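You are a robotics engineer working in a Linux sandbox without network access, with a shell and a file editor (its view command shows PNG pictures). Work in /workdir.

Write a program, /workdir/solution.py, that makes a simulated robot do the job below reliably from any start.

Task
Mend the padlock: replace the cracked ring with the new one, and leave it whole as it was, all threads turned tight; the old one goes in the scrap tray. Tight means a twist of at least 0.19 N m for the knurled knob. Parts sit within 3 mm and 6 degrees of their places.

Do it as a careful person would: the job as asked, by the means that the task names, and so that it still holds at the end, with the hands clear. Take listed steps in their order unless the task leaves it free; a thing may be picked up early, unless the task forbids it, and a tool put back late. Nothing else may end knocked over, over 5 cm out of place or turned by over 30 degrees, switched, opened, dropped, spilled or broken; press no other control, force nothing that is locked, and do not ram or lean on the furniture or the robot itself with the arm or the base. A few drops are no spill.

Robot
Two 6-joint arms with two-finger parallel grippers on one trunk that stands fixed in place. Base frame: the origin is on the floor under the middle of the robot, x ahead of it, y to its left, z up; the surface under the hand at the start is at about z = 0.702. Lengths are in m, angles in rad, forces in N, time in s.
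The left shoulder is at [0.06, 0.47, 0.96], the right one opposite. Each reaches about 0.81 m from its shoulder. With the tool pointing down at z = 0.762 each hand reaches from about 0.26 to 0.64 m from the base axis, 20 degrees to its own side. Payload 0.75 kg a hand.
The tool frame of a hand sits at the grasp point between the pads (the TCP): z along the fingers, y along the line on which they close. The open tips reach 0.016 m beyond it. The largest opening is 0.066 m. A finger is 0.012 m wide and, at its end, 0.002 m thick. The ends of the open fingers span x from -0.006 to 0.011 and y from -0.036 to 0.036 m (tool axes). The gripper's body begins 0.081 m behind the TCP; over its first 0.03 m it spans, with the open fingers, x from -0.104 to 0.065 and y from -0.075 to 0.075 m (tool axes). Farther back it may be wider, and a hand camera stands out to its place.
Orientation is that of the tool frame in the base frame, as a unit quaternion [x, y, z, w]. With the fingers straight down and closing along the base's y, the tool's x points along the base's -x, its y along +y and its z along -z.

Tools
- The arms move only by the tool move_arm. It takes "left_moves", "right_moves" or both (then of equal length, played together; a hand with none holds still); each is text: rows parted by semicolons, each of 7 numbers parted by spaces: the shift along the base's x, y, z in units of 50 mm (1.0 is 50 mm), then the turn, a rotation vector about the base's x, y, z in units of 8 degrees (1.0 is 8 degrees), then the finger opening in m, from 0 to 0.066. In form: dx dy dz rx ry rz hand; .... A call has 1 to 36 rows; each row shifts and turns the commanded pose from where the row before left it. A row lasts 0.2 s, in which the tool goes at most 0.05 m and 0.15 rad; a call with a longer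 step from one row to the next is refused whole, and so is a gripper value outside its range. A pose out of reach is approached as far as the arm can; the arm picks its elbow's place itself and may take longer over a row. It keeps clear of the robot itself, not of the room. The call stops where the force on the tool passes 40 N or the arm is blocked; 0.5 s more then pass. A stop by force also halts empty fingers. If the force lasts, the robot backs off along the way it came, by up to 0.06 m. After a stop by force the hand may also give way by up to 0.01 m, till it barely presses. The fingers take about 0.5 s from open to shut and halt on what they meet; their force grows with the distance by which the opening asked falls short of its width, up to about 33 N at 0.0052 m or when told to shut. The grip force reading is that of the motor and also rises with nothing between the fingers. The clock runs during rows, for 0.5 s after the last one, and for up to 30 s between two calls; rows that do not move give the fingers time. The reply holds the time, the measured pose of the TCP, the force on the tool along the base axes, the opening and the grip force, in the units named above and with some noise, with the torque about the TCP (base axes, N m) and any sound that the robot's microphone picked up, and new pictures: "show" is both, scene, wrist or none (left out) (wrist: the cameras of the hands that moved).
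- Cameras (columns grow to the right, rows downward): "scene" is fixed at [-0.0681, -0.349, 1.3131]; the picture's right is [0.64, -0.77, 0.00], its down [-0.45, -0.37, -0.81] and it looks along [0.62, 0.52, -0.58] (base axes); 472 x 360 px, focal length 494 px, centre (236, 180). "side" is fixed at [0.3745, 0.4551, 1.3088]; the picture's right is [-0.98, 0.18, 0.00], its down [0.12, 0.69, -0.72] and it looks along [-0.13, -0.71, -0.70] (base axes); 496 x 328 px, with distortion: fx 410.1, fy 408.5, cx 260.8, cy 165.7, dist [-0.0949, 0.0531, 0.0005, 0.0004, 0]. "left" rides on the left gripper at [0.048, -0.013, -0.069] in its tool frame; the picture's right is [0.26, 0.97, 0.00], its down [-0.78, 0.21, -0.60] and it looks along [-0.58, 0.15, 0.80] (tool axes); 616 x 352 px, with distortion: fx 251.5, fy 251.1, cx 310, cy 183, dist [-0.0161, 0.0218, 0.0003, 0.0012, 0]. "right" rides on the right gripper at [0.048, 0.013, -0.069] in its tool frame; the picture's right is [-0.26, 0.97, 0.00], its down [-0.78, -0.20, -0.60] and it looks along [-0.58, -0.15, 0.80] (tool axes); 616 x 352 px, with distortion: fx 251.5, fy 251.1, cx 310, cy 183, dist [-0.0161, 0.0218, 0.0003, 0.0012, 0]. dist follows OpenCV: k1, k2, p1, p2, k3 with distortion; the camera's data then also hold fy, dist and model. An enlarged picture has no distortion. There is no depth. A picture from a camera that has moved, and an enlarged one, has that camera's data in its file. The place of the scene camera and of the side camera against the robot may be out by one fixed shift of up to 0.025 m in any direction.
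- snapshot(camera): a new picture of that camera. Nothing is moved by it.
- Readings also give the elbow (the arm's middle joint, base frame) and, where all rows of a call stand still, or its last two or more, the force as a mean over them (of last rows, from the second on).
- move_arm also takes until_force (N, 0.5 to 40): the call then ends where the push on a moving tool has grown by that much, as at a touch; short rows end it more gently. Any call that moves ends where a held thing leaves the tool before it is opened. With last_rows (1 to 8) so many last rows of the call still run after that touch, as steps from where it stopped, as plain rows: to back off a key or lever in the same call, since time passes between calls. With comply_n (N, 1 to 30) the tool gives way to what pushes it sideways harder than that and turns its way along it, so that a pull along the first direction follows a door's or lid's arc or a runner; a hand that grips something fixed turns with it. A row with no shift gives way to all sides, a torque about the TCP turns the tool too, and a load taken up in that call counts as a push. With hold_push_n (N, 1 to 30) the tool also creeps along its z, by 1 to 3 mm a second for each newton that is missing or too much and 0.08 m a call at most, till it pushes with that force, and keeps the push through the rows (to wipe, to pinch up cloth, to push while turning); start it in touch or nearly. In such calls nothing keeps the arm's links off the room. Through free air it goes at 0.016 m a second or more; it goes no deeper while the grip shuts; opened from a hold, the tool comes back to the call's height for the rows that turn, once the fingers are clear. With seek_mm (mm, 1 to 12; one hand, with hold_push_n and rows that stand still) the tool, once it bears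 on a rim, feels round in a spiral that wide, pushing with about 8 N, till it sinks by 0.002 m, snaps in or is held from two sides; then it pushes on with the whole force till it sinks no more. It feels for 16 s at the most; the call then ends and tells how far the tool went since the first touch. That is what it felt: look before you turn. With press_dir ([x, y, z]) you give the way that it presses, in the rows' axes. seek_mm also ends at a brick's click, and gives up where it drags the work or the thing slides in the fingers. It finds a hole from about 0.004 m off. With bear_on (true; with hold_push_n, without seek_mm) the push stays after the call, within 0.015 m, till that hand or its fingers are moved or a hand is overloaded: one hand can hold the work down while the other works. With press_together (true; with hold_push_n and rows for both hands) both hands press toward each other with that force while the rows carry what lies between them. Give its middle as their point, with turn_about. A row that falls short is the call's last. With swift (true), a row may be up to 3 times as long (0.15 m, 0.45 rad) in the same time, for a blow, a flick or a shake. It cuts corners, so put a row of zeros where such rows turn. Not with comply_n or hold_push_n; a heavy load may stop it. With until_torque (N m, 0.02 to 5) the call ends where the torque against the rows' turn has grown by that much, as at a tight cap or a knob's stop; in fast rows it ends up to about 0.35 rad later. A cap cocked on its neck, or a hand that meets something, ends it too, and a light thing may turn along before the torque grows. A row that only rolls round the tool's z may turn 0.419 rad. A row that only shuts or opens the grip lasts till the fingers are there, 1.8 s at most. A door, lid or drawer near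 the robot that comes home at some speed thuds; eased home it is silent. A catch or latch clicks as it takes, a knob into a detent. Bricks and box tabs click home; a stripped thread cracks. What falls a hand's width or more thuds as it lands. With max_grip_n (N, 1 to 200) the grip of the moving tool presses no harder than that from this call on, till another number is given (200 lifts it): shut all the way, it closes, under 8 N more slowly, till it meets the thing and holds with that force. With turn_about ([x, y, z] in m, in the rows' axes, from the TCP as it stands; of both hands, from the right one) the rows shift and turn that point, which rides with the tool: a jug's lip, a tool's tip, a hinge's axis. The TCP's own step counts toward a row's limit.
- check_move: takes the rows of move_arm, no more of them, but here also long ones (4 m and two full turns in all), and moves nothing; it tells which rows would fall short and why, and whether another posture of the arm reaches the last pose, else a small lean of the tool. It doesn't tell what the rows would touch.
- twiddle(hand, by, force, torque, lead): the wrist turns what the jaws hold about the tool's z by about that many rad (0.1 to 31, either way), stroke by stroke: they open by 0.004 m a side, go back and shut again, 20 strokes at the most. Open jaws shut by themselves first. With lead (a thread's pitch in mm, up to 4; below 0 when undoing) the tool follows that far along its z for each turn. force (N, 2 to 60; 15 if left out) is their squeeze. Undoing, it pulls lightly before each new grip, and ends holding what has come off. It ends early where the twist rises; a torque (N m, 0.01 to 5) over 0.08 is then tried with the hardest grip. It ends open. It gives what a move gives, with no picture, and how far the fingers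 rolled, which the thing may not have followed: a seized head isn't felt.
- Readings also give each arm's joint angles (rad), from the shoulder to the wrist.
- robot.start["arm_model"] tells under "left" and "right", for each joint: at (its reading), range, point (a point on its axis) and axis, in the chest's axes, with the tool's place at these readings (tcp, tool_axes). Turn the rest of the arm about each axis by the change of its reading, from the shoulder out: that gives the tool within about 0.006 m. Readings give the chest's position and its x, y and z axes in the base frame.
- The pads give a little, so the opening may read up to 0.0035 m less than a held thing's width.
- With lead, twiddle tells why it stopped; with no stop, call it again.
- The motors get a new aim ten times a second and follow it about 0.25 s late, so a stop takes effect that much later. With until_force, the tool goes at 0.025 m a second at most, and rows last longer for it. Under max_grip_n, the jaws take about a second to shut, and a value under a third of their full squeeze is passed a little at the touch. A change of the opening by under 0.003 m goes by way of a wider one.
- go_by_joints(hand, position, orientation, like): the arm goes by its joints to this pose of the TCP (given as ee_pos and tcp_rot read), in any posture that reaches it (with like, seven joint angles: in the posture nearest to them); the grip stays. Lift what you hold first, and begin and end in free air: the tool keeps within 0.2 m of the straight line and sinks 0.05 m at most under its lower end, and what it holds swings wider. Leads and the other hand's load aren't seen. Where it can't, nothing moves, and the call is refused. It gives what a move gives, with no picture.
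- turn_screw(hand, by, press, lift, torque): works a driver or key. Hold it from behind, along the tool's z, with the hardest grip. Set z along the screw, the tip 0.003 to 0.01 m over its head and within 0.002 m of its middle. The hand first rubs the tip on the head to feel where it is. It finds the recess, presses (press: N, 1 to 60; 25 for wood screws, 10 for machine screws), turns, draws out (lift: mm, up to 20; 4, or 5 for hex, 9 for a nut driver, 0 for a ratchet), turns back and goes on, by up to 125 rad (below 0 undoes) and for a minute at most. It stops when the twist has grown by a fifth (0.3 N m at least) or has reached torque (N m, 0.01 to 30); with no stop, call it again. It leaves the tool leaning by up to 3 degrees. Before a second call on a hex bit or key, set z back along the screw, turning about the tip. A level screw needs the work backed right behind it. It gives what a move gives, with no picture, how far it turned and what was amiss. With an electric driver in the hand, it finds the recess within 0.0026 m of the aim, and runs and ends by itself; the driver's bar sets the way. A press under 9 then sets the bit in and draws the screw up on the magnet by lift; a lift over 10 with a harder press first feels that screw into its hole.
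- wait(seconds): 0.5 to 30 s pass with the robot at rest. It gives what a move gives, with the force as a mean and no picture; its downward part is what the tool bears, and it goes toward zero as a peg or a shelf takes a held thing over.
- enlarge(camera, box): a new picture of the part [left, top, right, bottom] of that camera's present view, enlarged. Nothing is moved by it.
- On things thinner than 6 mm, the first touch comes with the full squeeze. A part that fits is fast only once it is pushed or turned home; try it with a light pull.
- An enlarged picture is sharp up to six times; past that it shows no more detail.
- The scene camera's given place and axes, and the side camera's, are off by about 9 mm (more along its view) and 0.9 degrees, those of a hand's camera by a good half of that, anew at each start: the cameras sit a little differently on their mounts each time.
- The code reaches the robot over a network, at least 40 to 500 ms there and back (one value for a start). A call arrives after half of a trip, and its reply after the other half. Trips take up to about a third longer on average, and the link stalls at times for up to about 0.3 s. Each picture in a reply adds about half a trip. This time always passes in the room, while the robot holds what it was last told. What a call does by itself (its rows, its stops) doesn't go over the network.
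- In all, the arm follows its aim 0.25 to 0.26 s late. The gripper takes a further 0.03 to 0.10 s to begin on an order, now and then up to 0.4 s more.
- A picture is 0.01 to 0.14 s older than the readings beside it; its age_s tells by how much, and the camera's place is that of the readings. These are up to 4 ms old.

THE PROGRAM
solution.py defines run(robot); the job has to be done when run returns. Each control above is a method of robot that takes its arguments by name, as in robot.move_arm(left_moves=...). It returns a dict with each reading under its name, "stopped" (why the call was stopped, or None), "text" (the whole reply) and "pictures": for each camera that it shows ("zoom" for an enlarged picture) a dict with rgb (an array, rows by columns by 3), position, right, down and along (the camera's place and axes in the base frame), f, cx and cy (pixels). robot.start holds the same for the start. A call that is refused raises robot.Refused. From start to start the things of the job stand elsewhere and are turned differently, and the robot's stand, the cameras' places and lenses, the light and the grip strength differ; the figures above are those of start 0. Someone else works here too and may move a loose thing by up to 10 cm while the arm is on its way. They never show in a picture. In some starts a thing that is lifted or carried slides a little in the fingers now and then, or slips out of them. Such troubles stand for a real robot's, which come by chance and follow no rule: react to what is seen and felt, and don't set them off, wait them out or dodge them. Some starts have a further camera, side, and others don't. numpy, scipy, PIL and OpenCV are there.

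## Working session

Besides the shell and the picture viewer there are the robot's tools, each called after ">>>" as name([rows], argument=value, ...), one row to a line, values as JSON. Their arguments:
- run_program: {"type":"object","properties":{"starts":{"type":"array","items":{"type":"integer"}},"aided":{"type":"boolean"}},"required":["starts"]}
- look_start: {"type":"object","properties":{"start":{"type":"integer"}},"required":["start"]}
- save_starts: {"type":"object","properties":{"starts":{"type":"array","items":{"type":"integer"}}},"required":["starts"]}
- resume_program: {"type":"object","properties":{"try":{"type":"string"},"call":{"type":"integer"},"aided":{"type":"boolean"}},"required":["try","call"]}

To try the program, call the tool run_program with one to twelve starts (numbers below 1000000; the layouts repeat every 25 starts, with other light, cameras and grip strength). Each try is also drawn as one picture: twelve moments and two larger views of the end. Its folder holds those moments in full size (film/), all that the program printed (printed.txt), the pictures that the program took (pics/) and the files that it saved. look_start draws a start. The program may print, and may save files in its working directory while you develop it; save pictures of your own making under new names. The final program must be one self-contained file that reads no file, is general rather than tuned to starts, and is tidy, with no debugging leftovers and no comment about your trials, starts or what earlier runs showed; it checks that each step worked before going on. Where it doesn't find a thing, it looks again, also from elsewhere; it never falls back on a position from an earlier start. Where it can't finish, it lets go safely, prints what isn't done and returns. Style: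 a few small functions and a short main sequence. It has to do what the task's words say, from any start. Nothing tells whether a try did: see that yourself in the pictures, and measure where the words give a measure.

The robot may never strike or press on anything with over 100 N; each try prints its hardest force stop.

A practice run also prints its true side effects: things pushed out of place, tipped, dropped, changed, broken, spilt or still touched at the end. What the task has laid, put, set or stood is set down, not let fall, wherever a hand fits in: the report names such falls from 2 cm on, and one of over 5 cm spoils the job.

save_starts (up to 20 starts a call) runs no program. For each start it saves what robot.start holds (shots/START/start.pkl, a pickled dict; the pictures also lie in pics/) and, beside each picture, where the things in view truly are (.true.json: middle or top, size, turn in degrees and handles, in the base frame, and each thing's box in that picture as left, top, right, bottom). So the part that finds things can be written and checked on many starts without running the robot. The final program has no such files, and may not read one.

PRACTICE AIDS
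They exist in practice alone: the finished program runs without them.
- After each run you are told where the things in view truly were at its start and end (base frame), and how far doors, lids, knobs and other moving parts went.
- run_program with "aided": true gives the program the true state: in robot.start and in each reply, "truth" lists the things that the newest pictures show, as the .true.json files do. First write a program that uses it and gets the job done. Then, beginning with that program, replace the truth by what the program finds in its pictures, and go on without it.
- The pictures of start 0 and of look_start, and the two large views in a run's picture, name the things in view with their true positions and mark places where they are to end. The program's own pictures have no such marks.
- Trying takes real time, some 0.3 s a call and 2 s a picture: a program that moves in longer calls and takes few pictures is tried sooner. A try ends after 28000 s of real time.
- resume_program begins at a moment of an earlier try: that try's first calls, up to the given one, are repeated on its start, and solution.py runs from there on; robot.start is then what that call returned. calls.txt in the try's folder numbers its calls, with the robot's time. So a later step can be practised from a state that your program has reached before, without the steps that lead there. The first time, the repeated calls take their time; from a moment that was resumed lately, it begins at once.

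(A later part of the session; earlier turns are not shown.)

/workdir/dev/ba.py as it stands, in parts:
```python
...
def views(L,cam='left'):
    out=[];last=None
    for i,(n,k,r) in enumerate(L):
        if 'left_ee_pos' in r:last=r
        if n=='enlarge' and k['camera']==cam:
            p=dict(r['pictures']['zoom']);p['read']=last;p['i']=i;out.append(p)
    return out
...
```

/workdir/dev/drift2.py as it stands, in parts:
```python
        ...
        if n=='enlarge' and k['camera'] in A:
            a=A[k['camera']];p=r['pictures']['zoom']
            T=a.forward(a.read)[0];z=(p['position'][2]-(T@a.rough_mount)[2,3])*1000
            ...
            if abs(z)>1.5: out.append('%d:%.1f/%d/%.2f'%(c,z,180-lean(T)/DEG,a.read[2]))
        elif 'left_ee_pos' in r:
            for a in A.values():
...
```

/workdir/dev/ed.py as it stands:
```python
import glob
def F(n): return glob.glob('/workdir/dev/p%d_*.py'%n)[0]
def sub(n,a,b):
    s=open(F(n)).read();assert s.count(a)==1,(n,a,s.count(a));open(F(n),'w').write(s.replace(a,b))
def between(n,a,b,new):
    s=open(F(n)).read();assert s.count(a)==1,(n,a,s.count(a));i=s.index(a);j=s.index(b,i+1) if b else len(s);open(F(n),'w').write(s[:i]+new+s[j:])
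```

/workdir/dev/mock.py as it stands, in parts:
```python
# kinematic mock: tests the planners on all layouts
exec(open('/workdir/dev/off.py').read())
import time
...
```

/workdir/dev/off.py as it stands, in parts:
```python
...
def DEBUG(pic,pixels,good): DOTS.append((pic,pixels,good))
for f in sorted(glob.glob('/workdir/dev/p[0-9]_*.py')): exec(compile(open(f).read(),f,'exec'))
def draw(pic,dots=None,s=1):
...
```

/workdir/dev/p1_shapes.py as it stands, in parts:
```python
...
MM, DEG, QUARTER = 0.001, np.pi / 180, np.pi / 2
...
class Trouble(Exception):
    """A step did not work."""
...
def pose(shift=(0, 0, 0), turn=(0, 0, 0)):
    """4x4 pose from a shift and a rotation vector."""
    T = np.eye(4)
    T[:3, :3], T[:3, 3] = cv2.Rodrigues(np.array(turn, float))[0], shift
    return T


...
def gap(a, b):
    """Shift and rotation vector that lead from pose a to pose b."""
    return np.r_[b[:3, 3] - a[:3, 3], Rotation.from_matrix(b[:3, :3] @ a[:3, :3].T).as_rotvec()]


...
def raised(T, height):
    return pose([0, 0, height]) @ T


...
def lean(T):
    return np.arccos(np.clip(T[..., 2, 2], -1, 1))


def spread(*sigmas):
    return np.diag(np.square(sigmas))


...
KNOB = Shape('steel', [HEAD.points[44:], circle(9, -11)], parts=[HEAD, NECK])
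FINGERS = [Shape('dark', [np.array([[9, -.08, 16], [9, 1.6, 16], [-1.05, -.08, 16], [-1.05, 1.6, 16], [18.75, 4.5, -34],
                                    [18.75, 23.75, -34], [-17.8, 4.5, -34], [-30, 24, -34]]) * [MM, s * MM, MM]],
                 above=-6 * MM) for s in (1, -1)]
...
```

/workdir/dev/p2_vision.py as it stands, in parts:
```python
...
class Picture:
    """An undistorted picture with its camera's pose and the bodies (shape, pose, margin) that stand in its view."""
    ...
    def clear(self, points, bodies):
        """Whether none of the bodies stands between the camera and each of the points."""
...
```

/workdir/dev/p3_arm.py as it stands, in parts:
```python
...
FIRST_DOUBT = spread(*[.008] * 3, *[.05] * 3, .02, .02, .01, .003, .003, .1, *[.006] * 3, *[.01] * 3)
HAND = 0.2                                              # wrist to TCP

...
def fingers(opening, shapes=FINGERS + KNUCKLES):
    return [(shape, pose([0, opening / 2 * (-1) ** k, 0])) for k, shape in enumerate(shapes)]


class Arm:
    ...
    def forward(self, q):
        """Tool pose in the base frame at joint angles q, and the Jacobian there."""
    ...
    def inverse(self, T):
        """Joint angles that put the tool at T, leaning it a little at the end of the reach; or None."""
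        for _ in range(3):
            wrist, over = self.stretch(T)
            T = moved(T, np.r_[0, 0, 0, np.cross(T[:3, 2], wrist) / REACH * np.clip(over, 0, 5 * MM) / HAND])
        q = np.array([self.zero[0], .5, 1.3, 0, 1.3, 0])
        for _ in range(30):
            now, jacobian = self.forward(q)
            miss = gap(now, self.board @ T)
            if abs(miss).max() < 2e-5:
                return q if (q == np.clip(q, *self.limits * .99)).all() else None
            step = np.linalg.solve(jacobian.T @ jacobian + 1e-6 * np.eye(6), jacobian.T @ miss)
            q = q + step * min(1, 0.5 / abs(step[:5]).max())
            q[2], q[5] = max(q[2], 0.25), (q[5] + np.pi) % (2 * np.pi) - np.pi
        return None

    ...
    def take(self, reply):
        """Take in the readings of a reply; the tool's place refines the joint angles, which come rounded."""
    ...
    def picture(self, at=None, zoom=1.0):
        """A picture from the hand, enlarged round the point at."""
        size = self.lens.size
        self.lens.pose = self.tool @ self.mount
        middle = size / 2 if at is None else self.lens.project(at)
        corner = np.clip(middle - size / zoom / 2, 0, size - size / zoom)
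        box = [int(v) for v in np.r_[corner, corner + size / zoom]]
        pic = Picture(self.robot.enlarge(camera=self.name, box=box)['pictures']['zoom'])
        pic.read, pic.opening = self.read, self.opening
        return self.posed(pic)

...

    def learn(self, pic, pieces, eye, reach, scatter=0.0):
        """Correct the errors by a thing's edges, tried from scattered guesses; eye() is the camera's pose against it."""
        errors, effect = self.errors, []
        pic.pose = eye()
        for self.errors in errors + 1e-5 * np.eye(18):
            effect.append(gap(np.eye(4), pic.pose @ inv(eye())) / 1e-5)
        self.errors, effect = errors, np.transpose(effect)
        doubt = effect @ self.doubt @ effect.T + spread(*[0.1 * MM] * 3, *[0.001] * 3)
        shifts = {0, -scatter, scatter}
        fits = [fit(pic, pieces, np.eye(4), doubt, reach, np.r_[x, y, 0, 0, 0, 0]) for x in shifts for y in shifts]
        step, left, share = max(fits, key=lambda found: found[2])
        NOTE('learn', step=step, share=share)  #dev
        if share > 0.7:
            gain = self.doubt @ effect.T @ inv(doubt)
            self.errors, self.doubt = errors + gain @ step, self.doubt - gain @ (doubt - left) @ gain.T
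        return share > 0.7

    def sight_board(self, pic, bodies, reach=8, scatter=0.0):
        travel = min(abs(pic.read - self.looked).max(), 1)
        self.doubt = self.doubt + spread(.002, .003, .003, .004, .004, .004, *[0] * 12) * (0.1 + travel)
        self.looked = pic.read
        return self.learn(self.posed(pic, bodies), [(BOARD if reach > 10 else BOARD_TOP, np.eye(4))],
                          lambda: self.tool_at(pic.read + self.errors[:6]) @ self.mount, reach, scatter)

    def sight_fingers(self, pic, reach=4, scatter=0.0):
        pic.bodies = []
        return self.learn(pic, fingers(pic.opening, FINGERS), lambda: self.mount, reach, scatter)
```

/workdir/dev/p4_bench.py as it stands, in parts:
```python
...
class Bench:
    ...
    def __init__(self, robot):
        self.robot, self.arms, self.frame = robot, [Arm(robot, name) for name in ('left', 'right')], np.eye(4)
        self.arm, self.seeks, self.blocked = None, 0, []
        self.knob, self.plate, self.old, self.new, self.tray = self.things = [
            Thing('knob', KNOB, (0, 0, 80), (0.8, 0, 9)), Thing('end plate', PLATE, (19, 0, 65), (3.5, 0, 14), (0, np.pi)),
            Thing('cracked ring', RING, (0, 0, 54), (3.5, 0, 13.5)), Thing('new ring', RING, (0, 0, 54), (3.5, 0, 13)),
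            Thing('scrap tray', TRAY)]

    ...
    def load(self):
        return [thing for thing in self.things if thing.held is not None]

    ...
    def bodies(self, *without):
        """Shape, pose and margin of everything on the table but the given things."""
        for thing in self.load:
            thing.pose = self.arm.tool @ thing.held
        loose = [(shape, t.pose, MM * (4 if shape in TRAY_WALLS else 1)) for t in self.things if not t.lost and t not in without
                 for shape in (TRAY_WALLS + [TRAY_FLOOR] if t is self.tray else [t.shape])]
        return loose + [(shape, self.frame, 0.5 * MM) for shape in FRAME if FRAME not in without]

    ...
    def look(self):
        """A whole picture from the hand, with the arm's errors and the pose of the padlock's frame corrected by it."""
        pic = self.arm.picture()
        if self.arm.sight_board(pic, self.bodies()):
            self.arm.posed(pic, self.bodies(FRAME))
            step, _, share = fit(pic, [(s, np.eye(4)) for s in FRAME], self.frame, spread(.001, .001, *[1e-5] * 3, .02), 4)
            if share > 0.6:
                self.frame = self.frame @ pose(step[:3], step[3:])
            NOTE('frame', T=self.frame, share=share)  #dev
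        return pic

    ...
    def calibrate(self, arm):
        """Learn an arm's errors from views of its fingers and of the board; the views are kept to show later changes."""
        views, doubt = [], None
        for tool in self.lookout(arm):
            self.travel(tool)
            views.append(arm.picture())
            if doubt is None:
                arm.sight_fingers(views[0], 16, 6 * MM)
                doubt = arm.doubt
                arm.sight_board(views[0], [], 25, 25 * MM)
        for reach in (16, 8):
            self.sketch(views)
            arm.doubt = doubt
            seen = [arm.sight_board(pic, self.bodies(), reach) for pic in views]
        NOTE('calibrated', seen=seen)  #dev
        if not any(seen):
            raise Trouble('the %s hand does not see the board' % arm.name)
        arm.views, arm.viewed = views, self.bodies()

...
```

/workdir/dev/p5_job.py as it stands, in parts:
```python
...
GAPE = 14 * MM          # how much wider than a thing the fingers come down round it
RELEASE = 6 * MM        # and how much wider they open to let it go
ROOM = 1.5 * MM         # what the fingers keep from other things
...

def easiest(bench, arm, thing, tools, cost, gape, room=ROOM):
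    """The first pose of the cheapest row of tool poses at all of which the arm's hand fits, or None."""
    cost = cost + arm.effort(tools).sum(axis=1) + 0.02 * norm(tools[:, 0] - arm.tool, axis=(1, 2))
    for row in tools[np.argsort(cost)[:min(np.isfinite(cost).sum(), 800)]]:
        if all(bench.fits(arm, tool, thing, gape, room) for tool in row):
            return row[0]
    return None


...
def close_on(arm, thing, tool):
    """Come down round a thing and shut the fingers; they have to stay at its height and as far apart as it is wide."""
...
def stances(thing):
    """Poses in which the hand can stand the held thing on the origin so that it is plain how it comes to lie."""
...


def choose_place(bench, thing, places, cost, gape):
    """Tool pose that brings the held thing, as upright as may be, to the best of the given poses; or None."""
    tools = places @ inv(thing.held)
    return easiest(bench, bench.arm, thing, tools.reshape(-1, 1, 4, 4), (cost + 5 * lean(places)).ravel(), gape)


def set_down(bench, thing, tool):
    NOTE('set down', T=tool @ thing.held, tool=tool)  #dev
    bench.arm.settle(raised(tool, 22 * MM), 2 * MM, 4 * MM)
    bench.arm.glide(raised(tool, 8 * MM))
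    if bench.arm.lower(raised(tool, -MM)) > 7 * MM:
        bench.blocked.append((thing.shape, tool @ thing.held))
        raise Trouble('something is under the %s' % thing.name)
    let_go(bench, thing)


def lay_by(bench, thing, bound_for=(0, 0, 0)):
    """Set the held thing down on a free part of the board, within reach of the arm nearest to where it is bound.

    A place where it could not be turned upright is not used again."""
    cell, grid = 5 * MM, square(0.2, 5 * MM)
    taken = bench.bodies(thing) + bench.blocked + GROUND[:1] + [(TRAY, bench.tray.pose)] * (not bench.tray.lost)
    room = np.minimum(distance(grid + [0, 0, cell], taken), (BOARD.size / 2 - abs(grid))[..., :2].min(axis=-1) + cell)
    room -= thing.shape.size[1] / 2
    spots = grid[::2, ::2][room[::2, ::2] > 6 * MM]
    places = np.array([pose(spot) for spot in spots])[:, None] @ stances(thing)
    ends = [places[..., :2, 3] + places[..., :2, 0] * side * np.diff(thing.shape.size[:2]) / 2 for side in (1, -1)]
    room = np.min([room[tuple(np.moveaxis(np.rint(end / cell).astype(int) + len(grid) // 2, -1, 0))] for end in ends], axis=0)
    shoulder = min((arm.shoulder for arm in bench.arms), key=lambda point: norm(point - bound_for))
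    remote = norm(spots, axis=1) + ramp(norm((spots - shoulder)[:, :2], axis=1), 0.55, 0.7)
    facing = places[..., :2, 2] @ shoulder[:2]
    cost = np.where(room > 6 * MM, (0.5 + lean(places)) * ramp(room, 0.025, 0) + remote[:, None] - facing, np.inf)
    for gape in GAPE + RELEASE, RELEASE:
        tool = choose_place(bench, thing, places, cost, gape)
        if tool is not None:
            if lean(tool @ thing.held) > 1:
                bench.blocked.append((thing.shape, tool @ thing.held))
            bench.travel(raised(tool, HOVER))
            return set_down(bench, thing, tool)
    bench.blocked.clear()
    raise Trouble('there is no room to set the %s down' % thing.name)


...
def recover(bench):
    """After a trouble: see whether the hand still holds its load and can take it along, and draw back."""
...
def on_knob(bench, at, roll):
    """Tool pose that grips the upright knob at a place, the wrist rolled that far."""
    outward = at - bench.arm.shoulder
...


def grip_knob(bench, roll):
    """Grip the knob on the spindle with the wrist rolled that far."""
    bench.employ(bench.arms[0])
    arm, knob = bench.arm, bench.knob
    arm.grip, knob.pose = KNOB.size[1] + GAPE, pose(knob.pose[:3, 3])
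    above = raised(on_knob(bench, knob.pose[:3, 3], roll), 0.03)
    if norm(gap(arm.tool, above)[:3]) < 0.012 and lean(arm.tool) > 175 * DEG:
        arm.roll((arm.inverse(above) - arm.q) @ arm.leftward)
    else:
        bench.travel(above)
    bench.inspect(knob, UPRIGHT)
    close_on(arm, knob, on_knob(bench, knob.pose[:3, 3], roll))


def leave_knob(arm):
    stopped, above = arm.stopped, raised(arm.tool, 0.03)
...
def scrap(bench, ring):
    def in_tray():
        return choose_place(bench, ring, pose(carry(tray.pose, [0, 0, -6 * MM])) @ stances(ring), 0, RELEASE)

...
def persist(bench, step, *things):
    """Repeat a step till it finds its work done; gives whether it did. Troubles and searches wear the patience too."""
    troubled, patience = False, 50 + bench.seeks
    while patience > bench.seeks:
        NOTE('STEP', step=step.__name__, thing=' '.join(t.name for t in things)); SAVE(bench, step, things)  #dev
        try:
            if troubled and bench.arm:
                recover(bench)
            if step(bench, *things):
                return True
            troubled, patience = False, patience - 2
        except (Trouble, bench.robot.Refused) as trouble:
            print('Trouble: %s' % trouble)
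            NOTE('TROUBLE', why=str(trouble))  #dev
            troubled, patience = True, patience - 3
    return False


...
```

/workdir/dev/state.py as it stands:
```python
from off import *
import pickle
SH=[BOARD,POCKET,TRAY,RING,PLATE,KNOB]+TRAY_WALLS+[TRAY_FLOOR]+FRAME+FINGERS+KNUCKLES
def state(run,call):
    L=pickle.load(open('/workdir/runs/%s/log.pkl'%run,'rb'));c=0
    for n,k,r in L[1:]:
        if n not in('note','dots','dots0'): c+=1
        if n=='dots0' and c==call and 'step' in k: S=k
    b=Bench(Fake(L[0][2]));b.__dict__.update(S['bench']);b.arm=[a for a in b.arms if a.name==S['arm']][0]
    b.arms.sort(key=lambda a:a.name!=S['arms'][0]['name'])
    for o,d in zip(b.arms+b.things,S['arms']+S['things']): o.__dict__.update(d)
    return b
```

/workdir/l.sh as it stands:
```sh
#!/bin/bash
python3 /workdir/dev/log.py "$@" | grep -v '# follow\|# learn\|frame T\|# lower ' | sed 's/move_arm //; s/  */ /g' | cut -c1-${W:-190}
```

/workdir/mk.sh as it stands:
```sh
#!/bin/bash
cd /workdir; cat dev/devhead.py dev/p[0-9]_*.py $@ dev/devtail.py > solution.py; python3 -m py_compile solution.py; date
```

```bash
cd /workdir && export OMP_NUM_THREADS=1 OPENBLAS_NUM_THREADS=1 && mkdir -p dev/v29 && cp dev/p[0-9]_*.py dev/v29/ && python3 - <<'E'
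exec(open('/workdir/dev/ed.py').read())
sub(3,'''        """A picture from the hand, enlarged round the point at."""''','''        """A picture from the hand, enlarged round the point at; it is taken again if the arm has crept since its reading."""''')
sub(3,'''        pic = Picture(self.robot.enlarge(camera=self.name, box=box)['pictures']['zoom'])
''','''        for _ in range(3):
            pic = Picture(self.robot.enlarge(camera=self.name, box=box)['pictures']['zoom'])
            if abs(gap(self.forward(self.read)[0] @ self.rough_mount, pic.pose)[2]) < 1.3 * MM:
                break
            self.take(self.robot.wait(seconds=0.5))
''')
sub(3,"    def learn(self, pic, pieces, eye, reach, scatter=0.0):","    def learn(self, pic, pieces, eye, reach, scatter, least_share=0.7):")
sub(3,"        if share > 0.7:\n","        if share > least_share:\n")
sub(3,"        return share > 0.7\n","        return share > least_share\n")
sub(3,"    def sight_board(self, pic, bodies, reach=8, scatter=0.0):","    def sight_board(self, pic, bodies, reach=8, scatter=0.0, least_share=0.7):")
sub(3,'''@ self.mount, reach, scatter)

    def sight_fingers(self, pic, reach=4, scatter=0.0):
        pic.bodies = []
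        return self.learn(pic, fingers(pic.opening, FINGERS), lambda: self.mount, reach, scatter)
''','''@ self.mount, reach, scatter, least_share)

    def regain_board(self, pic, bodies):
        """Allow that the board has been pushed or turned, if the picture then shows it very clearly."""
        doubt, self.doubt = self.doubt, self.doubt + PUSHED
        if self.sight_board(pic, bodies, 25, 6 * MM, least_share=0.85):
            return True
        self.doubt = doubt
        return False

    def sight_fingers(self, pic):
        pic.bodies = []
        return self.learn(pic, fingers(pic.opening, FINGERS), lambda: self.mount, 16, 6 * MM)
''')
sub(3,"HAND = 0.2 ","PUSHED = spread(*[0] * 6, .005, .005, 0, 0, 0, .1, *[0] * 6)\nHAND = 0.2 ")
sub(4,"arm.sight_fingers(views[0], 16, 6 * MM)","arm.sight_fingers(views[0])")
sub(4,"        if self.arm.sight_board(pic, self.bodies()):","        if self.arm.sight_board(pic, self.bodies()) or self.arm.regain_board(pic, self.bodies()):")
E
cat > dev/regain.py <<'E'
import sys;sys.path.insert(0,'/workdir/dev')
from state import *
import time
def at(run,call):
    L=pickle.load(open('/workdir/runs/%s/log.pkl'%run,'rb'));c=0;last=None;reps=[]
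    for n,k,r in L[1:]:
        if n not in('note','dots','dots0'):
            c+=1
            if c==call: P=r;break
            if 'left_ee_pos' in r: R=r
        if n=='dots0' and 'step' in k and k['arm']: last=c
    if last is None:
        c=0
        for n,k,r in L[1:]:
            if n not in('note','dots','dots0'): c+=1
            if n=='dots0' and 'step' in k and k['arm']: last=c;break
    b=state(run,last);a=b.arm;a.take(R)
    pic=Picture(P['pictures']['zoom']);pic.read,pic.opening=a.read,a.opening
    return b,a,pic
np.set_printoptions(precision=1,suppress=True,linewidth=200)
for s in sys.argv[1:]:
    run,cs=s.split(':');run=run.replace('.','_start')
    for c in map(int,cs.split(',')):
        b,a,pic=at(run,c);NOTES.clear();t=time.time();T=a.tool
        ok=a.sight_board(pic,b.bodies());ok2=ok or a.regain_board(pic,b.bodies());ok3=ok2 and a.sight_board(pic,b.bodies())
        print(run,c,ok,ok2,ok3,['%.2f'%k['share'] for n,k in NOTES],gap(T,a.tool)[:3]*1000,gap(T,a.tool)[3:]/DEG,'%.1fs'%(time.time()-t))
E
python3 dev/regain.py 029.147:318,331,340,352,360,371,383,397 027.106:21,27,171,177 028.120:165,173 028.123:154,163 029.145:154 029.124:17,27 028.118:265
```

```text
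029_start147 318 False True True ['0.15', '0.97', '0.97'] [-2.2 -3.9 -0. ] [0.  0.  9.8] 0.3s
029_start147 331 False True True ['0.20', '0.97', '0.97'] [-1.3 -3.8  0.2] [-0.  -0.  10.1] 0.3s
029_start147 340 False True True ['0.20', '0.97', '0.97'] [-1.3 -3.7  0. ] [ 0.   0.  10.1] 0.3s
029_start147 352 False True True ['0.33', '0.97', '0.97'] [-3.2 -2.4 -3.8] [0.5 0.3 9.3] 0.3s
029_start147 360 False True True ['0.24', '0.97', '0.97'] [-3.5 -3.7 -3.8] [0.5 0.3 9.1] 0.3s
029_start147 371 False True True ['0.30', '0.97', '0.97'] [-2.6 -2.4 -3.7] [ 0.6  0.3 10.6] 0.3s
029_start147 383 False True True ['0.30', '0.96', '0.96'] [-5.3 -2.4 -4.1] [ 0.6  0.4 10.3] 0.3s
029_start147 397 False True True ['0.29', '0.97', '0.97'] [-11.3  -1.   -4. ] [ 0.6  0.4 10.6] 0.3s
027_start106 21 False True False ['0.00', '0.94', '0.00'] [-1.2  5.3 -1.1] [ 0.2  0.2 -0.1] 0.2s
027_start106 27 False False False ['0.00', '0.00'] [0. 0. 0.] [0. 0. 0.] 0.0s
027_start106 171 False True False ['0.00', '0.86', '0.00'] [-1.   0.7 -0.1] [0.  0.  0.1] 0.2s
027_start106 177 False False False ['0.00', '0.80'] [0. 0. 0.] [0. 0. 0.] 0.1s
028_start120 165 False False False ['0.41', '0.67'] [0. 0. 0.] [0. 0. 0.] 0.2s
028_start120 173 False False False ['0.54', '0.67'] [0. 0. 0.] [0. 0. 0.] 0.2s
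028_start123 154 False False False ['0.62', '0.82'] [0. 0. 0.] [0. 0. 0.] 0.2s
028_start123 163 True True True ['0.80', '0.76'] [-0.7  0.7 -0.9] [ 0.3  0.1 -0.1] 0.0s
029_start145 154 False False False ['0.63', '0.75'] [0. 0. 0.] [0. 0. 0.] 0.2s
029_start124 17 True True True ['0.92', '0.92'] [-0.3 -0.6  0.1] [-0.1  0.  -0. ] 0.0s
029_start124 27 False True False ['0.00', '0.88', '0.00'] [-0.3 -1.1  0. ] [-0.  -0.   0.3] 0.2s
028_start118 265 True True False ['0.71', '0.70'] [0.7 1.3 1.7] [ 0.3 -0.2  0. ] 0.0s
```

```bash
cd /workdir && export OMP_NUM_THREADS=1 OPENBLAS_NUM_THREADS=1 && cat > dev/open.py <<'E'
import pickle,sys,glob,numpy as np
rows=[]
for d in sorted(sum([glob.glob('/workdir/runs/%s_start*'%r) for r in sys.argv[1:]],[])):
    try: L=pickle.load(open(d+'/log.pkl','rb'))
    except Exception: continue
    o=[]
    for n,k,r in L[1:]:
        if n=='move_arm': R=r;h='left' if 'left_moves' in k else 'right'
        if n=='note' and r['text']=='closed' and .02<k['opening']<.03: o.append((k['opening']*1000,R[h+'_grip_force']))
    if o: o=np.array(o);rows.append((np.median(o[:,1]),d[-12:],np.sort(o[:,0])[:2].round(1),np.median(o[:,0]).round(1),o[:,0].max().round(1)))
for r in sorted(rows): print(*r)
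E
python3 dev/open.py 027 028 029; W=230 ./l.sh 029.147 312 317 -m
```

```text
32.7 029_start149 [25.2 25.5] 25.6 25.8
32.8 028_start118 [25.2 25.5] 25.6 26.1
32.9 027_start100 [25.4 25.4] 25.6 26.1
32.9 027_start107 [25.2 25.2] 25.6 26.0
32.9 029_start131 [25.2 25.4] 25.7 26.0
32.9 029_start133 [25.5 25.5] 25.6 26.1
32.9 029_start146 [23.8 25.2] 25.6 26.0
32.9 029_start147 [24.  25.2] 25.6 26.0
32.9 029_start148 [25.2 25.2] 25.6 26.0
32.95 027_start108 [25.2 25.5] 25.9 25.9
32.95 028_start112 [25.2 25.2] 25.5 25.9
32.95 028_start113 [25.4 25.4] 25.7 26.1
32.95 028_start121 [25.2 25.2] 25.8 26.1
33.0 027_start101 [25.3 25.3] 25.8 26.0
33.0 027_start102 [25.2 25.5] 25.8 26.1
33.0 027_start103 [25.2 25.4] 25.6 25.9
33.0 027_start109 [25.2 25.4] 25.7 26.0
33.0 027_start110 [25.2 25.5] 25.9 25.9
33.0 027_start111 [25.3 25.3] 25.8 26.0
33.0 028_start114 [25.3 25.6] 25.6 26.2
33.0 028_start115 [25.4 25.4] 25.7 26.0
33.0 028_start116 [25.2 25.2] 25.5 26.1
33.0 028_start117 [25.3 25.3] 25.6 25.9
33.0 028_start119 [25.2 25.2] 25.6 26.0
33.0 028_start120 [25.3 25.3] 25.6 25.9
33.0 029_start124 [25.2 25.2] 25.6 26.0
33.0 029_start125 [25.2 25.2] 25.8 26.1
33.0 029_start136 [25.2 25.2] 25.5 25.9
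33.0 029_start143 [25.2 25.2] 25.7 25.9
33.0 029_start145 [25.1 25.4] 25.7 26.1
33.05 027_start105 [25.3 25.3] 25.7 26.0
33.05 027_start106 [25.1 25.5] 25.8 25.8
33.05 028_start122 [25.3 25.3] 25.3 25.5
33.05 028_start123 [25.2 25.2] 25.5 26.1
33.1 027_start104 [25.4 25.4] 25.8 26.0
33.1 029_start126 [25.4 25.4] 25.4 25.9
312 534.3 l [0.4275, 0.0046, 0.7938] F [2.38, -3.05, -0.39] M [0.0, 0.03, 0.0] g 0.024 33.3 j3 0.49 j6 2.62 
312 # closed miss=[ 0.1 -0.8 1.3][ 0.9 0.5 -0.1] opening=0.024
313 538.8 l [0.4273, 0.0058, 0.794] F [-3.6, 4.1, 0.0] M [-0.02, 0.03, 0.45] g 0.024 33.4 j3 0.48 j6 -2.56 
314 539.9 l [0.4271, 0.0061, 0.7939] F [0.6, -0.1, -0.3] M [-0.01, -0.03, -0.03] g 0.024 32.9 j3 0.48 j6 -2.56 
315 541.1 l [0.4271, 0.0059, 0.7939] F [-0.53, 0.76, -0.64] M [0.01, -0.03, -0.03] g 0.041 0.0 j3 0.48 j6 -2.56 
316 542.9 l [0.4275, 0.0056, 0.8216] F [-0.2, -1.1, -1.6] M [-0.07, -0.01, 0.0] g 0.041 0.0 j3 0.41 j6 -2.56 
317 546.6 l [0.4278, 0.0047, 0.8253] F [-1.3, 1.7, -1.6] M [-0.01, -0.04, 0.0] g 0.041 0.1 j3 0.38 j6 2.61 
```

```bash
cd /workdir && export OMP_NUM_THREADS=1 OPENBLAS_NUM_THREADS=1 && python3 - <<'E'
exec(open('/workdir/dev/ed.py').read())
between(5,"def choose_place(","def set_down(",'''def choose_place(bench, thing, places, cost, gape, room):
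    """Tool pose that brings the held thing, as upright as may be, to the best of the given poses; or None.

    The room is judged a little higher up, as the fingertips may come down as far as the thing does."""
    tools = (raised(places, 2.5 * MM) @ inv(thing.held)).reshape(-1, 1, 4, 4)
    tool = easiest(bench, bench.arm, thing, tools, (cost + 5 * lean(places)).ravel(), gape, room)
    return None if tool is None else raised(tool, -2.5 * MM)


''')
sub(5,"def easiest(bench, arm, thing, tools, cost, gape, room=ROOM):","def easiest(bench, arm, thing, tools, cost, gape, room):")
sub(5,'''    for gape in GAPE + RELEASE, RELEASE:
        tool = choose_place(bench, thing, places, cost, gape)
''','''    for margin, gape in itertools.product((ROOM, -ROOM), (GAPE + RELEASE, RELEASE)):
        tool = choose_place(bench, thing, places, cost, gape, margin)
''')
sub(5,"@ stances(ring), 0, RELEASE)","@ stances(ring), 0, RELEASE, ROOM)")
sub(5,'''    close_on(arm, knob, on_knob(bench, knob.pose[:3, 3], roll))
''','''    close_on(arm, knob, on_knob(bench, knob.pose[:3, 3], roll))
    if arm.opening < KNOB.size[1] - 2.5 * MM:
        raise Trouble('the fingertips are not on the rim of the knob')
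''')
sub(4,"        self.arm, self.seeks, self.blocked = None, 0, []","        self.arm, self.seeks, self.blocked, self.troubled = None, 0, [], False")
sub(5,"    troubled, patience = False, 50 + bench.seeks","    patience = 50 + bench.seeks")
sub(5,'''            if troubled and bench.arm:
                recover(bench)
''','''            if bench.troubled and bench.arm:
                recover(bench)
            bench.troubled = False
''')
sub(5,"            troubled, patience = False, patience - 2","            patience -= 2")
sub(5,"            troubled, patience = True, patience - 3","            bench.troubled, patience = True, patience - 3")
E
grep -n "troubled" dev/p*.py; W=200 ./l.sh 029.147 -t | grep TROUBLE | cut -c1-150 | head -30; W=200 ./l.sh 029.133 | grep -i "letters\|seated\|frame\|STEP" | cut -c1-150 | tail -22
```

```text
dev/p4_bench.py:42:        self.arm, self.seeks, self.blocked, self.troubled = None, 0, [], False
dev/p5_job.py:391:            if bench.troubled and bench.arm:
dev/p5_job.py:393:            bench.troubled = False
dev/p5_job.py:400:            bench.troubled, patience = True, patience - 3
345 # TROUBLE why=stopped in row 12 (left hand): the held thing left the tool; the commanded pose is now the measured one
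354 # TROUBLE why=the fingers did not meet the knob squarely
364 # TROUBLE why=stopped in row 13 (left hand): the held thing left the tool; the commanded pose is now the measured one
377 # TROUBLE why=stopped in row 5 (left hand): the held thing left the tool; the commanded pose is now the measured one
391 # TROUBLE why=stopped in row 7 (left hand): the held thing left the tool; the commanded pose is now the measured one
450 # TROUBLE why=stopped in row 7 (left hand): the held thing left the tool; the commanded pose is now the measured one
461 # TROUBLE why=the knob sticks
472 # TROUBLE why=the knob sticks
485 # TROUBLE why=the knob sticks
500 # TROUBLE why=the knob sticks
510 # TROUBLE why=the knob sticks
520 # TROUBLE why=the knob sticks
530 # TROUBLE why=the knob sticks
540 # TROUBLE why=the knob sticks
551 # TROUBLE why=the knob sticks
561 # TROUBLE why=the knob sticks
317 # STEP step=screw_on thing=knob
320 # inspect thing=knob step=[0.4 1.3 0.1][ 0. -0. 1.9] share=0.6801 T=[ -49.7 -128.7 11.3] yaw -74.8 tilt 0.0
325 # inspect thing=knob step=[ 0.5 -0.3 -0.6][-1.2 -0.3 -0.1] share=0.6289 T=[ -47.8 -128. 50. ] yaw -74.9 tilt 1.0
325 # held step=[ 0.5 -0.5 0.9][ 2. 0.1 168. ]
327 # inspect thing=knob step=[0.2 0. 0.5][ 0.7 -0.8 -0.1] share=0.6621 T=[ 0.9 -0.6 103.3] yaw -166.0 tilt 0.6
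327 # held step=[ 0.7 -0.5 0.4][0.5 1. 0.1]
337 # STEP step=screw_on thing=knob
339 # inspect thing=knob step=[0.8 0.1 0.4][0. 0. 0.] share=0.7133 T=[-0.9 0.1 86.5] yaw 0.0 tilt 0.0
348 # inspect thing=knob step=[ 0.4 0.3 -0.4][0. 0. 0.] share=0.6793 T=[-0.4 0.4 86.1] yaw 0.0 tilt 0.0
359 # inspect thing=knob step=[-0.1 0. -0.4][0. 0. 0.] share=0.7194 T=[-0.5 0.4 85.7] yaw 0.0 tilt 0.0
371 # inspect thing=knob step=[ 0. -0.1 -0.9][ 0. 0. -0.] share=0.7353 T=[-0.5 0.3 84.9] yaw -0.0 tilt 0.0
381 # inspect thing=knob step=[-0.2 -0.5 -0.5][0. 0. 0.] share=0.6364 T=[-0.6 -0.2 84.4] yaw 0.0 tilt 0.0
389 # inspect thing=knob step=[ 0.1 -0.1 -0.6][0. 0. 0.] share=0.7523 T=[-0.5 -0.3 83.9] yaw 0.0 tilt 0.0
400 # inspect thing=knob step=[ 0.2 0.4 -1. ][ 0. 0. -0.] share=0.7207 T=[-0.3 0.2 82.8] yaw -0.0 tilt 0.0
411 # inspect thing=knob step=[-0.3 -0.4 -0.5][ 0. 0. -0.] share=0.7083 T=[-0.7 -0.2 82.3] yaw -0.0 tilt 0.0
443 # twists twists=[0.05, 0.08, 0.06, 0.04, 0.08, 0.04, 0.06, 0.04, 0.07, 0.06, 0.07, 0.08, 0.05, 0.1, 0.06, 0.08, 0.05, 0.05, 0.06, 0.05, 0.05, 0.06
449 # inspect thing=knob step=[ 0.1 0.3 -0.7][0. 0. 0.] share=0.6682 T=[-0.6 0. 81.6] yaw 0.0 tilt 0.0
498 # inspect thing=knob step=[-0.7 0.2 -0.4][ 0. -0. 0.] share=0.6806 T=[-1.2 0.2 81.2] yaw 0.0 tilt 0.0
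498 # STEP step=look_over thing=cracked ring
502 # inspect thing=scrap tray step=[0.4 0.4 0.4][-0.3 0.2 0.2] share=0.8091 T=[ 21.5 -96.9 11.1] yaw 126.6 tilt 0.3
505 # inspect thing=cracked ring step=[-0.9 0.3 -0. ][ 0. 0. -0.3] share=0.863 T=[ 21.8 -95.8 9.6] yaw -3.0 tilt 0.3
505 # STEP step=withdraw thing=
```

```bash
cd /workdir && ls runs/029_start133; for s in 029.133 029.148 028.122; do echo == $s; python3 dev/log.py $s | grep -i "letters\|seated\|new ring" | sed 's/  */ /g' | cut -c1-170 | tail -9; python3 dev/log.py $s | grep "frame T" | sed 's/  */ /g' | awk '{printf "%s:%s ", $1, $(NF-3)}'; echo; done
```

```text
calls.txt
film
film.png
log.pkl
pics
printed.txt
solution.py
== 029.133
234 # inspect thing=new ring step=[-0.1 0.1 -0.3][ 0.1 -0.2 -0.5] share=0.864 T=[ 0.3 -0.9 100.2] yaw -0.6 tilt 0.3
234 # letters score=0.9398 next=0.5219 flip=0 turn=0 seen=0.2678
250 # inspect thing=new ring step=[-0.1 0. 0. ][-0.1 0.1 0.7] share=0.924 T=[-1. -0.1 54. ] yaw 1.4 tilt 0.1
250 # letters score=0.9995 next=0.5509 flip=0 turn=-1 seen=0.2373
250 # STEP step=fit_on thing=new ring
250 # seated miss=[ 1.4 -0. -0. ][ 0.1 -0.1 0.2]
250 # seated miss=[78.9 50.9 61.1][ 0. 0.1 -104.7]
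293 # seated miss=[59.5 43.5 54.1][-13.5 -6.3 138.7]
317 # seated miss=[-0.2 -0.8 1.3][0.1 0.1 0.4]
15:0.0 18:0.0 20:-0.4 32:-0.2 35:-0.2 38:-0.2 45:-0.2 55:-0.2 68:-0.2 83:-0.2 93:-0.2 105:-0.2 119:-0.2 129:-0.2 140:-0.2 150:-0.2 153:-0.2 161:-0.2 172:1.0 175:1.4 183:1.6 186:1.6 195:1.6 198:1.6 208:1.6 219:1.4 222:0.3 230:0.3 233:0.6 249:0.6 253:0.8 263:1.0 270:0.8 273:1.1 276:1.7 279:1.4 281:1.0 283:0.8 285:0.7 288:0.5 292:0.9 295:1.3 303:1.5 305:1.5 316:1.5 319:1.5 325:1.5 327:1.4 339:0.9 347:0.8 359:0.9 370:0.8 381:1.2 389:0.8 399:0.8 411:0.7 448:0.6 498:0.6 501:0.4 504:-0.1 
== 029.148
184 # letters score=0 next=0 flip=0 turn=0 seen=0
201 # inspect thing=new ring step=[-0.3 0.3 0.6][-0. -0. 0.4] share=0.8901 T=[-0.5 -0.7 54.6] yaw 1.4 tilt 0.0
201 # letters score=0 next=0 flip=0 turn=0 seen=0
204 # inspect thing=new ring step=[ 0.1 -0.3 0.1][ 0.1 0.1 -0. ] share=0.9139 T=[-0.3 -1. 54.7] yaw 1.4 tilt 0.0
204 # letters score=0.954 next=0.773 flip=0 turn=-3 seen=0.317
204 # STEP step=fit_on thing=new ring
204 # seated miss=[ 0.2 0.2 -0.7][-0. -0. 2.6]
204 # seated miss=[-14.4 -98.4 60.4][ 0. -0.1 -74. ]
229 # seated miss=[-1. 0.2 -0.1][0. 0.1 0.5]
15:0.0 17:-0.2 19:-0.2 21:-0.2 24:-0.2 27:0.1 30:0.1 39:0.1 48:0.1 60:0.1 71:0.1 81:0.1 90:0.1 103:0.1 113:0.0 122:0.1 125:0.2 128:0.2 136:0.2 146:0.6 149:1.0 157:1.1 160:1.1 170:1.1 173:1.1 180:1.1 183:1.2 200:1.0 203:1.0 206:1.1 213:1.2 215:1.2 228:1.2 231:1.2 237:1.2 239:1.2 250:1.2 263:1.2 279:1.2 288:1.2 298:1.2 308:1.2 320:1.2 360:1.2 392:1.2 394:1.2 397:1.2 
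== 028.122
247 # inspect thing=new ring step=[-0.9 1.7 0.5][0. 0.1 0.3] share=0.9302 T=[-0.4 0. 54.5] yaw -1.1 tilt 0.1
247 # letters score=0.12 flip=0 turn=19 seen=0.01042
250 # inspect thing=new ring step=[0.5 0.2 0.1][-0. 0.1 -1.2] share=0.9006 T=[ 0.1 0.2 54.7] yaw -2.3 tilt 0.2
250 # letters score=0.9403 flip=0 turn=-1 seen=0.3071
250 # STEP step=fit_on thing=new ring
250 # seated miss=[ 0.2 -0.4 -0.7][-0. -0.2 3.2]
250 # seated miss=[ 48.1 -129.7 60.6][ 0.4 0. -179.9]
273 # seated miss=[ 45.7 -128.1 61. ][ -0. 0. -178.6]
301 # seated miss=[ 0. -1. 1.6][-0.1 0.1 0.1]
15:0.0 17:0.0 19:0.0 21:0.3 24:0.2 27:0.2 31:0.2 41:0.2 51:0.2 64:0.2 76:0.2 86:0.2 98:0.2 109:0.2 120:0.2 129:0.2 132:0.2 141:0.2 151:0.2 154:1.0 165:0.3 168:0.1 177:0.4 180:0.4 187:0.4 191:0.6 207:0.2 210:-0.1 213:-0.3 224:-1.1 228:-1.3 246:-0.9 249:-0.0 252:-0.0 265:0.1 268:0.0 272:0.3 275:0.3 281:0.3 283:0.3 300:0.3 303:0.3 309:0.5 312:0.3 323:-0.1 332:-0.3 342:-0.3 355:0.2 365:0.0 376:-0.5 416:-0.5 453:-1.1 455:-1.1 458:-1.1 
```

```bash
cd /workdir && export OMP_NUM_THREADS=1 OPENBLAS_NUM_THREADS=1 && (python3 dev/mock.py $(seq 0 12) > /tmp/m1.txt 2>&1 & python3 dev/mock.py $(seq 13 24) > /tmp/m2.txt 2>&1; wait; cat /tmp/m1.txt /tmp/m2.txt | sed 's/[kecn]([-0-9,]*)\(\/[0-9]*\)\? //g' | cut -c1-140); echo "029_start149 150" > dev/resume.txt; ./mk.sh
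```

```text
0 rrrrrr 7.9s sim 370s s(0,-80) p(19,0) s(-40,-120) p(0,0) s(-17,103)/15 p(-60,12) p(-39,-119) p(0,-79)  
1 lllrll 7.9s sim 378s s(0,80) p(19,0)/10 s(10,130)/10 p(0,0)/10 s(-106,63)/10 p(-65,-62)/5 p(10,129)/10 p(0,79)  
2 llllll 7.3s sim 371s s(10,-80) p(19,0) s(0,130) p(0,0) s(-83,-17) p(-6,71) p(0,129) p(10,-80)  
3 llllll 6.4s sim 370s s(0,80) p(19,0) s(-19,130) p(0,0) s(0,-115)/5 p(69,114) p(-19,129) p(0,79)  
4 llllll 5.1s sim 366s s(0,80) p(19,0) s(-30,130) p(0,0) s(-94,-10) p(56,138) p(-29,129) p(0,79)  
5 llllll 6.8s sim 372s s(0,80) p(19,0) s(40,120) p(0,0) s(0,-114) p(-39,148) p(40,119) p(0,79)  
6 llllll 7.0s sim 364s s(30,130) p(19,0)/15 s(30,80)/15 p(0,0)/10 s(-55,79)/10 p(-98,226)/5 p(30,79)/10 p(30,129)  
7 llllll 6.7s sim 374s s(0,80) p(19,0) s(20,130) p(0,0) s(0,-114) p(-123,-50) p(20,129) p(0,79)  
8 rrrrrr 8.1s sim 408s s(-50,-130) p(19,0)/10 s(-60,-50)/10 p(0,0)/5 s(21,-96)/5 p(-66,133)/30 s(-60,20)/30 p(-59,20) p(-59,-49)/15 p(-49,-1
9 llllll 7.2s sim 370s s(-10,80) p(19,0) s(-30,130) p(0,0) s(0,-115)/15 p(46,82) p(-29,129) p(-9,79)  
10 llllll 7.0s sim 365s s(0,80) p(19,0) s(40,120) p(0,0) s(-92,149) p(-64,-35) p(40,119) p(0,79)  {'hit -2 let_go'}
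11 llllll 7.5s sim 408s s(10,70) p(19,0)/10 s(-50,-70)/10 p(0,0)/5 s(-8,133)/5 p(98,-41)/39 s(-60,9)/45 p(-60,9) p(-49,-70)/15 p(10,69)  
12 llllll 5.1s sim 370s s(0,80) p(19,0) s(20,130) p(0,0) s(0,-115)/5 p(-50,166) p(20,129) p(0,79)  
13 llllll 7.9s sim 381s s(0,80) p(19,0) s(-50,110) p(0,0) s(0,-114)/20 p(9,164) p(-49,109) p(0,79)  
14 llllll 7.5s sim 369s s(0,80) p(19,0) s(20,130) p(0,0) s(18,-90) p(-79,116) p(20,129) p(0,79)  
15 llllll 7.6s sim 375s s(0,80) p(19,0) s(20,130) p(0,0) s(0,-115)/5 p(-71,61) p(20,129) p(0,79)  
16 llllll 5.8s sim 368s s(10,80) p(19,0) s(29,130) p(0,0) s(-90,-24) p(-44,112) p(30,129) p(10,79)  
17 llllll 5.2s sim 364s s(0,80) p(19,0) s(-30,130) p(0,0) s(-101,5) p(47,157) p(-29,129) p(0,79)  {'hit -1 let_go'}
18 rrrlrr 5.8s sim 386s s(-60,-20) p(19,0)/15 s(-50,70)/15 p(0,0)/5 s(0,-115)/5 p(12,124)/25 p(-49,70)/15 p(-59,-19)  
19 llllll 6.3s sim 379s s(0,80) p(19,0) s(20,130) p(0,0) s(1,-87) p(-93,99)/25 p(20,129) p(0,79)  
20 llllll 6.9s sim 379s s(0,80) p(19,0)/15 s(40,110)/15 p(0,0)/5 s(0,-115)/30 p(7,176)/34 p(40,109)/10 p(0,79)  
21 llllll 5.8s sim 365s s(0,80) p(19,0)/15 s(0,130)/15 p(0,0)/10 s(0,-114)/30 p(-91,62)/34 p(0,129)/5 p(0,79)  
22 llllll 5.3s sim 370s s(0,80) p(19,0)/10 s(-30,130)/10 p(0,0)/10 s(-101,24)/10 p(47,112)/5 p(-29,129)/5 p(0,79)  
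23 llllll 5.5s sim 372s s(20,80) p(19,0)/10 s(40,130)/10 p(0,0)/10 s(-60,133)/10 p(98,50)/12 p(40,129)/10 p(20,79)  
24 llllll 5.2s sim 371s s(0,80) p(19,0) s(20,130) p(0,0) s(55,-84)/10 p(-130,81) p(20,129) p(0,79)  
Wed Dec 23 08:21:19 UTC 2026
```

```bash
cd /workdir && export OMP_NUM_THREADS=1 OPENBLAS_NUM_THREADS=1 && sed 's#/workdir/dev/p\[0-9\]#/workdir/dev/v29/p[0-9]#' dev/off.py > /tmp/off29.py && sed 's#/workdir/dev/off.py#/tmp/off29.py#' dev/mock.py > /tmp/mock29.py && python3 /tmp/mock29.py 10 17 0 3 9 13 20 21| sed 's/[kecn]([-0-9,]*)\(\/[0-9]*\)\? //g' | cut -c1-140
```

```text
10 llllll 5.0s sim 365s s(0,80) p(19,0) s(40,120) p(0,0) s(-92,149) p(-64,-35) p(40,119) p(0,79)  
17 llllll 5.0s sim 364s s(0,80) p(19,0) s(-30,130) p(0,0) s(-101,5) p(47,157) p(-29,129) p(0,79)  
0 rrrrrr 4.9s sim 370s s(0,-80) p(19,0) s(-40,-120) p(0,0) s(-17,103)/15 p(-60,12) p(-39,-119) p(0,-79)  
3 llllll 5.4s sim 370s s(0,80) p(19,0) s(-19,130) p(0,0) s(0,-115)/5 p(69,114) p(-19,129) p(0,79)  
9 llllll 5.4s sim 370s s(-10,80) p(19,0) s(-30,130) p(0,0) s(0,-115)/15 p(46,82) p(-29,129) p(-9,79)  
13 llllll 5.5s sim 381s s(0,80) p(19,0) s(-50,110) p(0,0) s(0,-114)/20 p(9,164) p(-49,109) p(0,79)  
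20 llllll 5.5s sim 379s s(0,80) p(19,0)/15 s(-50,110)/15 p(0,0)/10 s(0,-115)/30 p(7,176)/34 p(-49,109)/5 p(0,79)  
21 llllll 5.2s sim 365s s(0,80) p(19,0)/15 s(20,130)/15 p(0,0)/5 s(0,-115)/30 p(-91,62)/34 p(20,129)/5 p(0,79)  
```

```bash
cd /workdir && export OMP_NUM_THREADS=1 OPENBLAS_NUM_THREADS=1 && python3 - <<'E'
exec(open('/workdir/dev/ed.py').read())
between(5,"def choose_place(","def set_down(",'''def choose_place(bench, thing, places, cost, gape, room):
    """Tool pose that brings the held thing, as upright as may be, to the best of the given poses; or None."""
    tools = places @ inv(thing.held)
    return easiest(bench, bench.arm, thing, tools.reshape(-1, 1, 4, 4), (cost + 5 * lean(places)).ravel(), gape, room)


''')
sub(5,"itertools.product((ROOM, -ROOM), (GAPE + RELEASE, RELEASE))","itertools.product((ROOM, 0, -ROOM), (GAPE + RELEASE, RELEASE))")
E
python3 dev/mock.py 10 17 | sed 's/[kecn]([-0-9,]*)\(\/[0-9]*\)\? //g' | cut -c1-140; ./mk.sh
```

```text
10 llllll 4.9s sim 365s s(0,80) p(19,0) s(40,120) p(0,0) s(-92,149) p(-64,-35) p(40,119) p(0,79)  
17 llllll 4.7s sim 364s s(0,80) p(19,0) s(-30,130) p(0,0) s(-101,5) p(47,157) p(-29,129) p(0,79)  
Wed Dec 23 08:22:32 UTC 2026
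```

>>> resume_program(try="029_start149", call=150)

```text
start 149: the program ran to its end; ended at 593 s after 232 calls; force stops 0; side effects: none; picture: runs/030_start149/film.png
truly, at the start (base frame, m): letter ring middle [0.475, 0.15, 0.73], turned -90.0 degrees; letter ring middle [0.475, 0.15, 0.742], turned -90.0 degrees; letter ring middle [0.475, 0.15, 0.754], turned -90.0 degrees; new ring middle [0.345, 0.231, 0.708], turned 170.0 degrees; end plate middle [0.494, 0.15, 0.777], turned -90.0 degrees; knurled knob middle [0.475, 0.15, 0.792], turned -90.0 degrees; cracked ring middle [0.475, 0.15, 0.766], turned -90.0 degrees; scrap top [0.53, 0.065, 0.716], turned -180.0 degrees; padlock frame middle [0.494, 0.15, 0.751], turned -90.0 degrees; mending board middle [0.475, 0.15, 0.711], turned -90.0 degrees; scrap tray middle [0.53, 0.065, 0.723], turned -180.0 degrees
truly, at the end (base frame, m): letter ring middle [0.474, 0.151, 0.73], turned -91.0 degrees; letter ring middle [0.474, 0.151, 0.742], turned -91.0 degrees; letter ring middle [0.474, 0.151, 0.754], turned -91.0 degrees; new ring middle [0.474, 0.151, 0.766], turned -91.0 degrees; end plate middle [0.493, 0.151, 0.777], turned -92.0 degrees; knurled knob middle [0.474, 0.152, 0.792], turned 119.0 degrees; cracked ring middle [0.53, 0.066, 0.722], turned -136.0 degrees; scrap top [0.529, 0.066, 0.716], turned 180.0 degrees
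The padlock is mended.
```

```bash
cd /workdir && echo "029_start147 345" > dev/resume.txt
```

```text
(no output)
```

>>> resume_program(try="029_start147", call=345)

```text
start 147: the program ran to its end; ended at 1931 s after 463 calls; force stops 0; side effects: none; picture: runs/031_start147/film.png
truly, at the start (base frame, m): letter ring middle [0.425, 0.0, 0.73], turned -90.0 degrees; letter ring middle [0.425, 0.0, 0.742], turned -90.0 degrees; letter ring middle [0.425, 0.0, 0.754], turned -90.0 degrees; new ring middle [0.473, 0.112, 0.718], turned -63.0 degrees; end plate middle [0.444, 0.0, 0.777], turned -90.0 degrees; knurled knob middle [0.425, 0.0, 0.792], turned -90.0 degrees; cracked ring middle [0.425, 0.0, 0.766], turned -90.0 degrees; scrap top [0.324, 0.024, 0.714], turned -62.0 degrees; padlock frame middle [0.444, 0.0, 0.751], turned -90.0 degrees; scrap tray middle [0.323, 0.024, 0.721], turned -62.0 degrees; mending board middle [0.425, 0.0, 0.711], turned -90.0 degrees
truly, at the end (base frame, m): letter ring middle [0.426, 0.004, 0.73], turned -97.0 degrees; letter ring middle [0.426, 0.004, 0.742], turned -97.0 degrees; letter ring middle [0.426, 0.004, 0.754], turned -96.0 degrees; new ring middle [0.426, 0.004, 0.766], turned -95.0 degrees; end plate middle [0.444, 0.001, 0.777], turned -102.0 degrees; knurled knob middle [0.426, 0.004, 0.792], turned 111.0 degrees; cracked ring middle [0.319, 0.035, 0.719], turned -49.0 degrees; scrap top [0.32, 0.036, 0.713], turned -60.0 degrees; spanner middle [0.34, 0.7, 0.706], turned -10.0 degrees; steel tray middle [0.61, 0.475, 0.716], turned -88.0 degrees
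Trouble: the scrap tray is not where it should be
Trouble: the cracked ring is not where it should be
Trouble: the cracked ring is not to be found
Trouble: the cracked ring is not to be found
Trouble: the cracked ring is not to be found
The padlock is mended.
```

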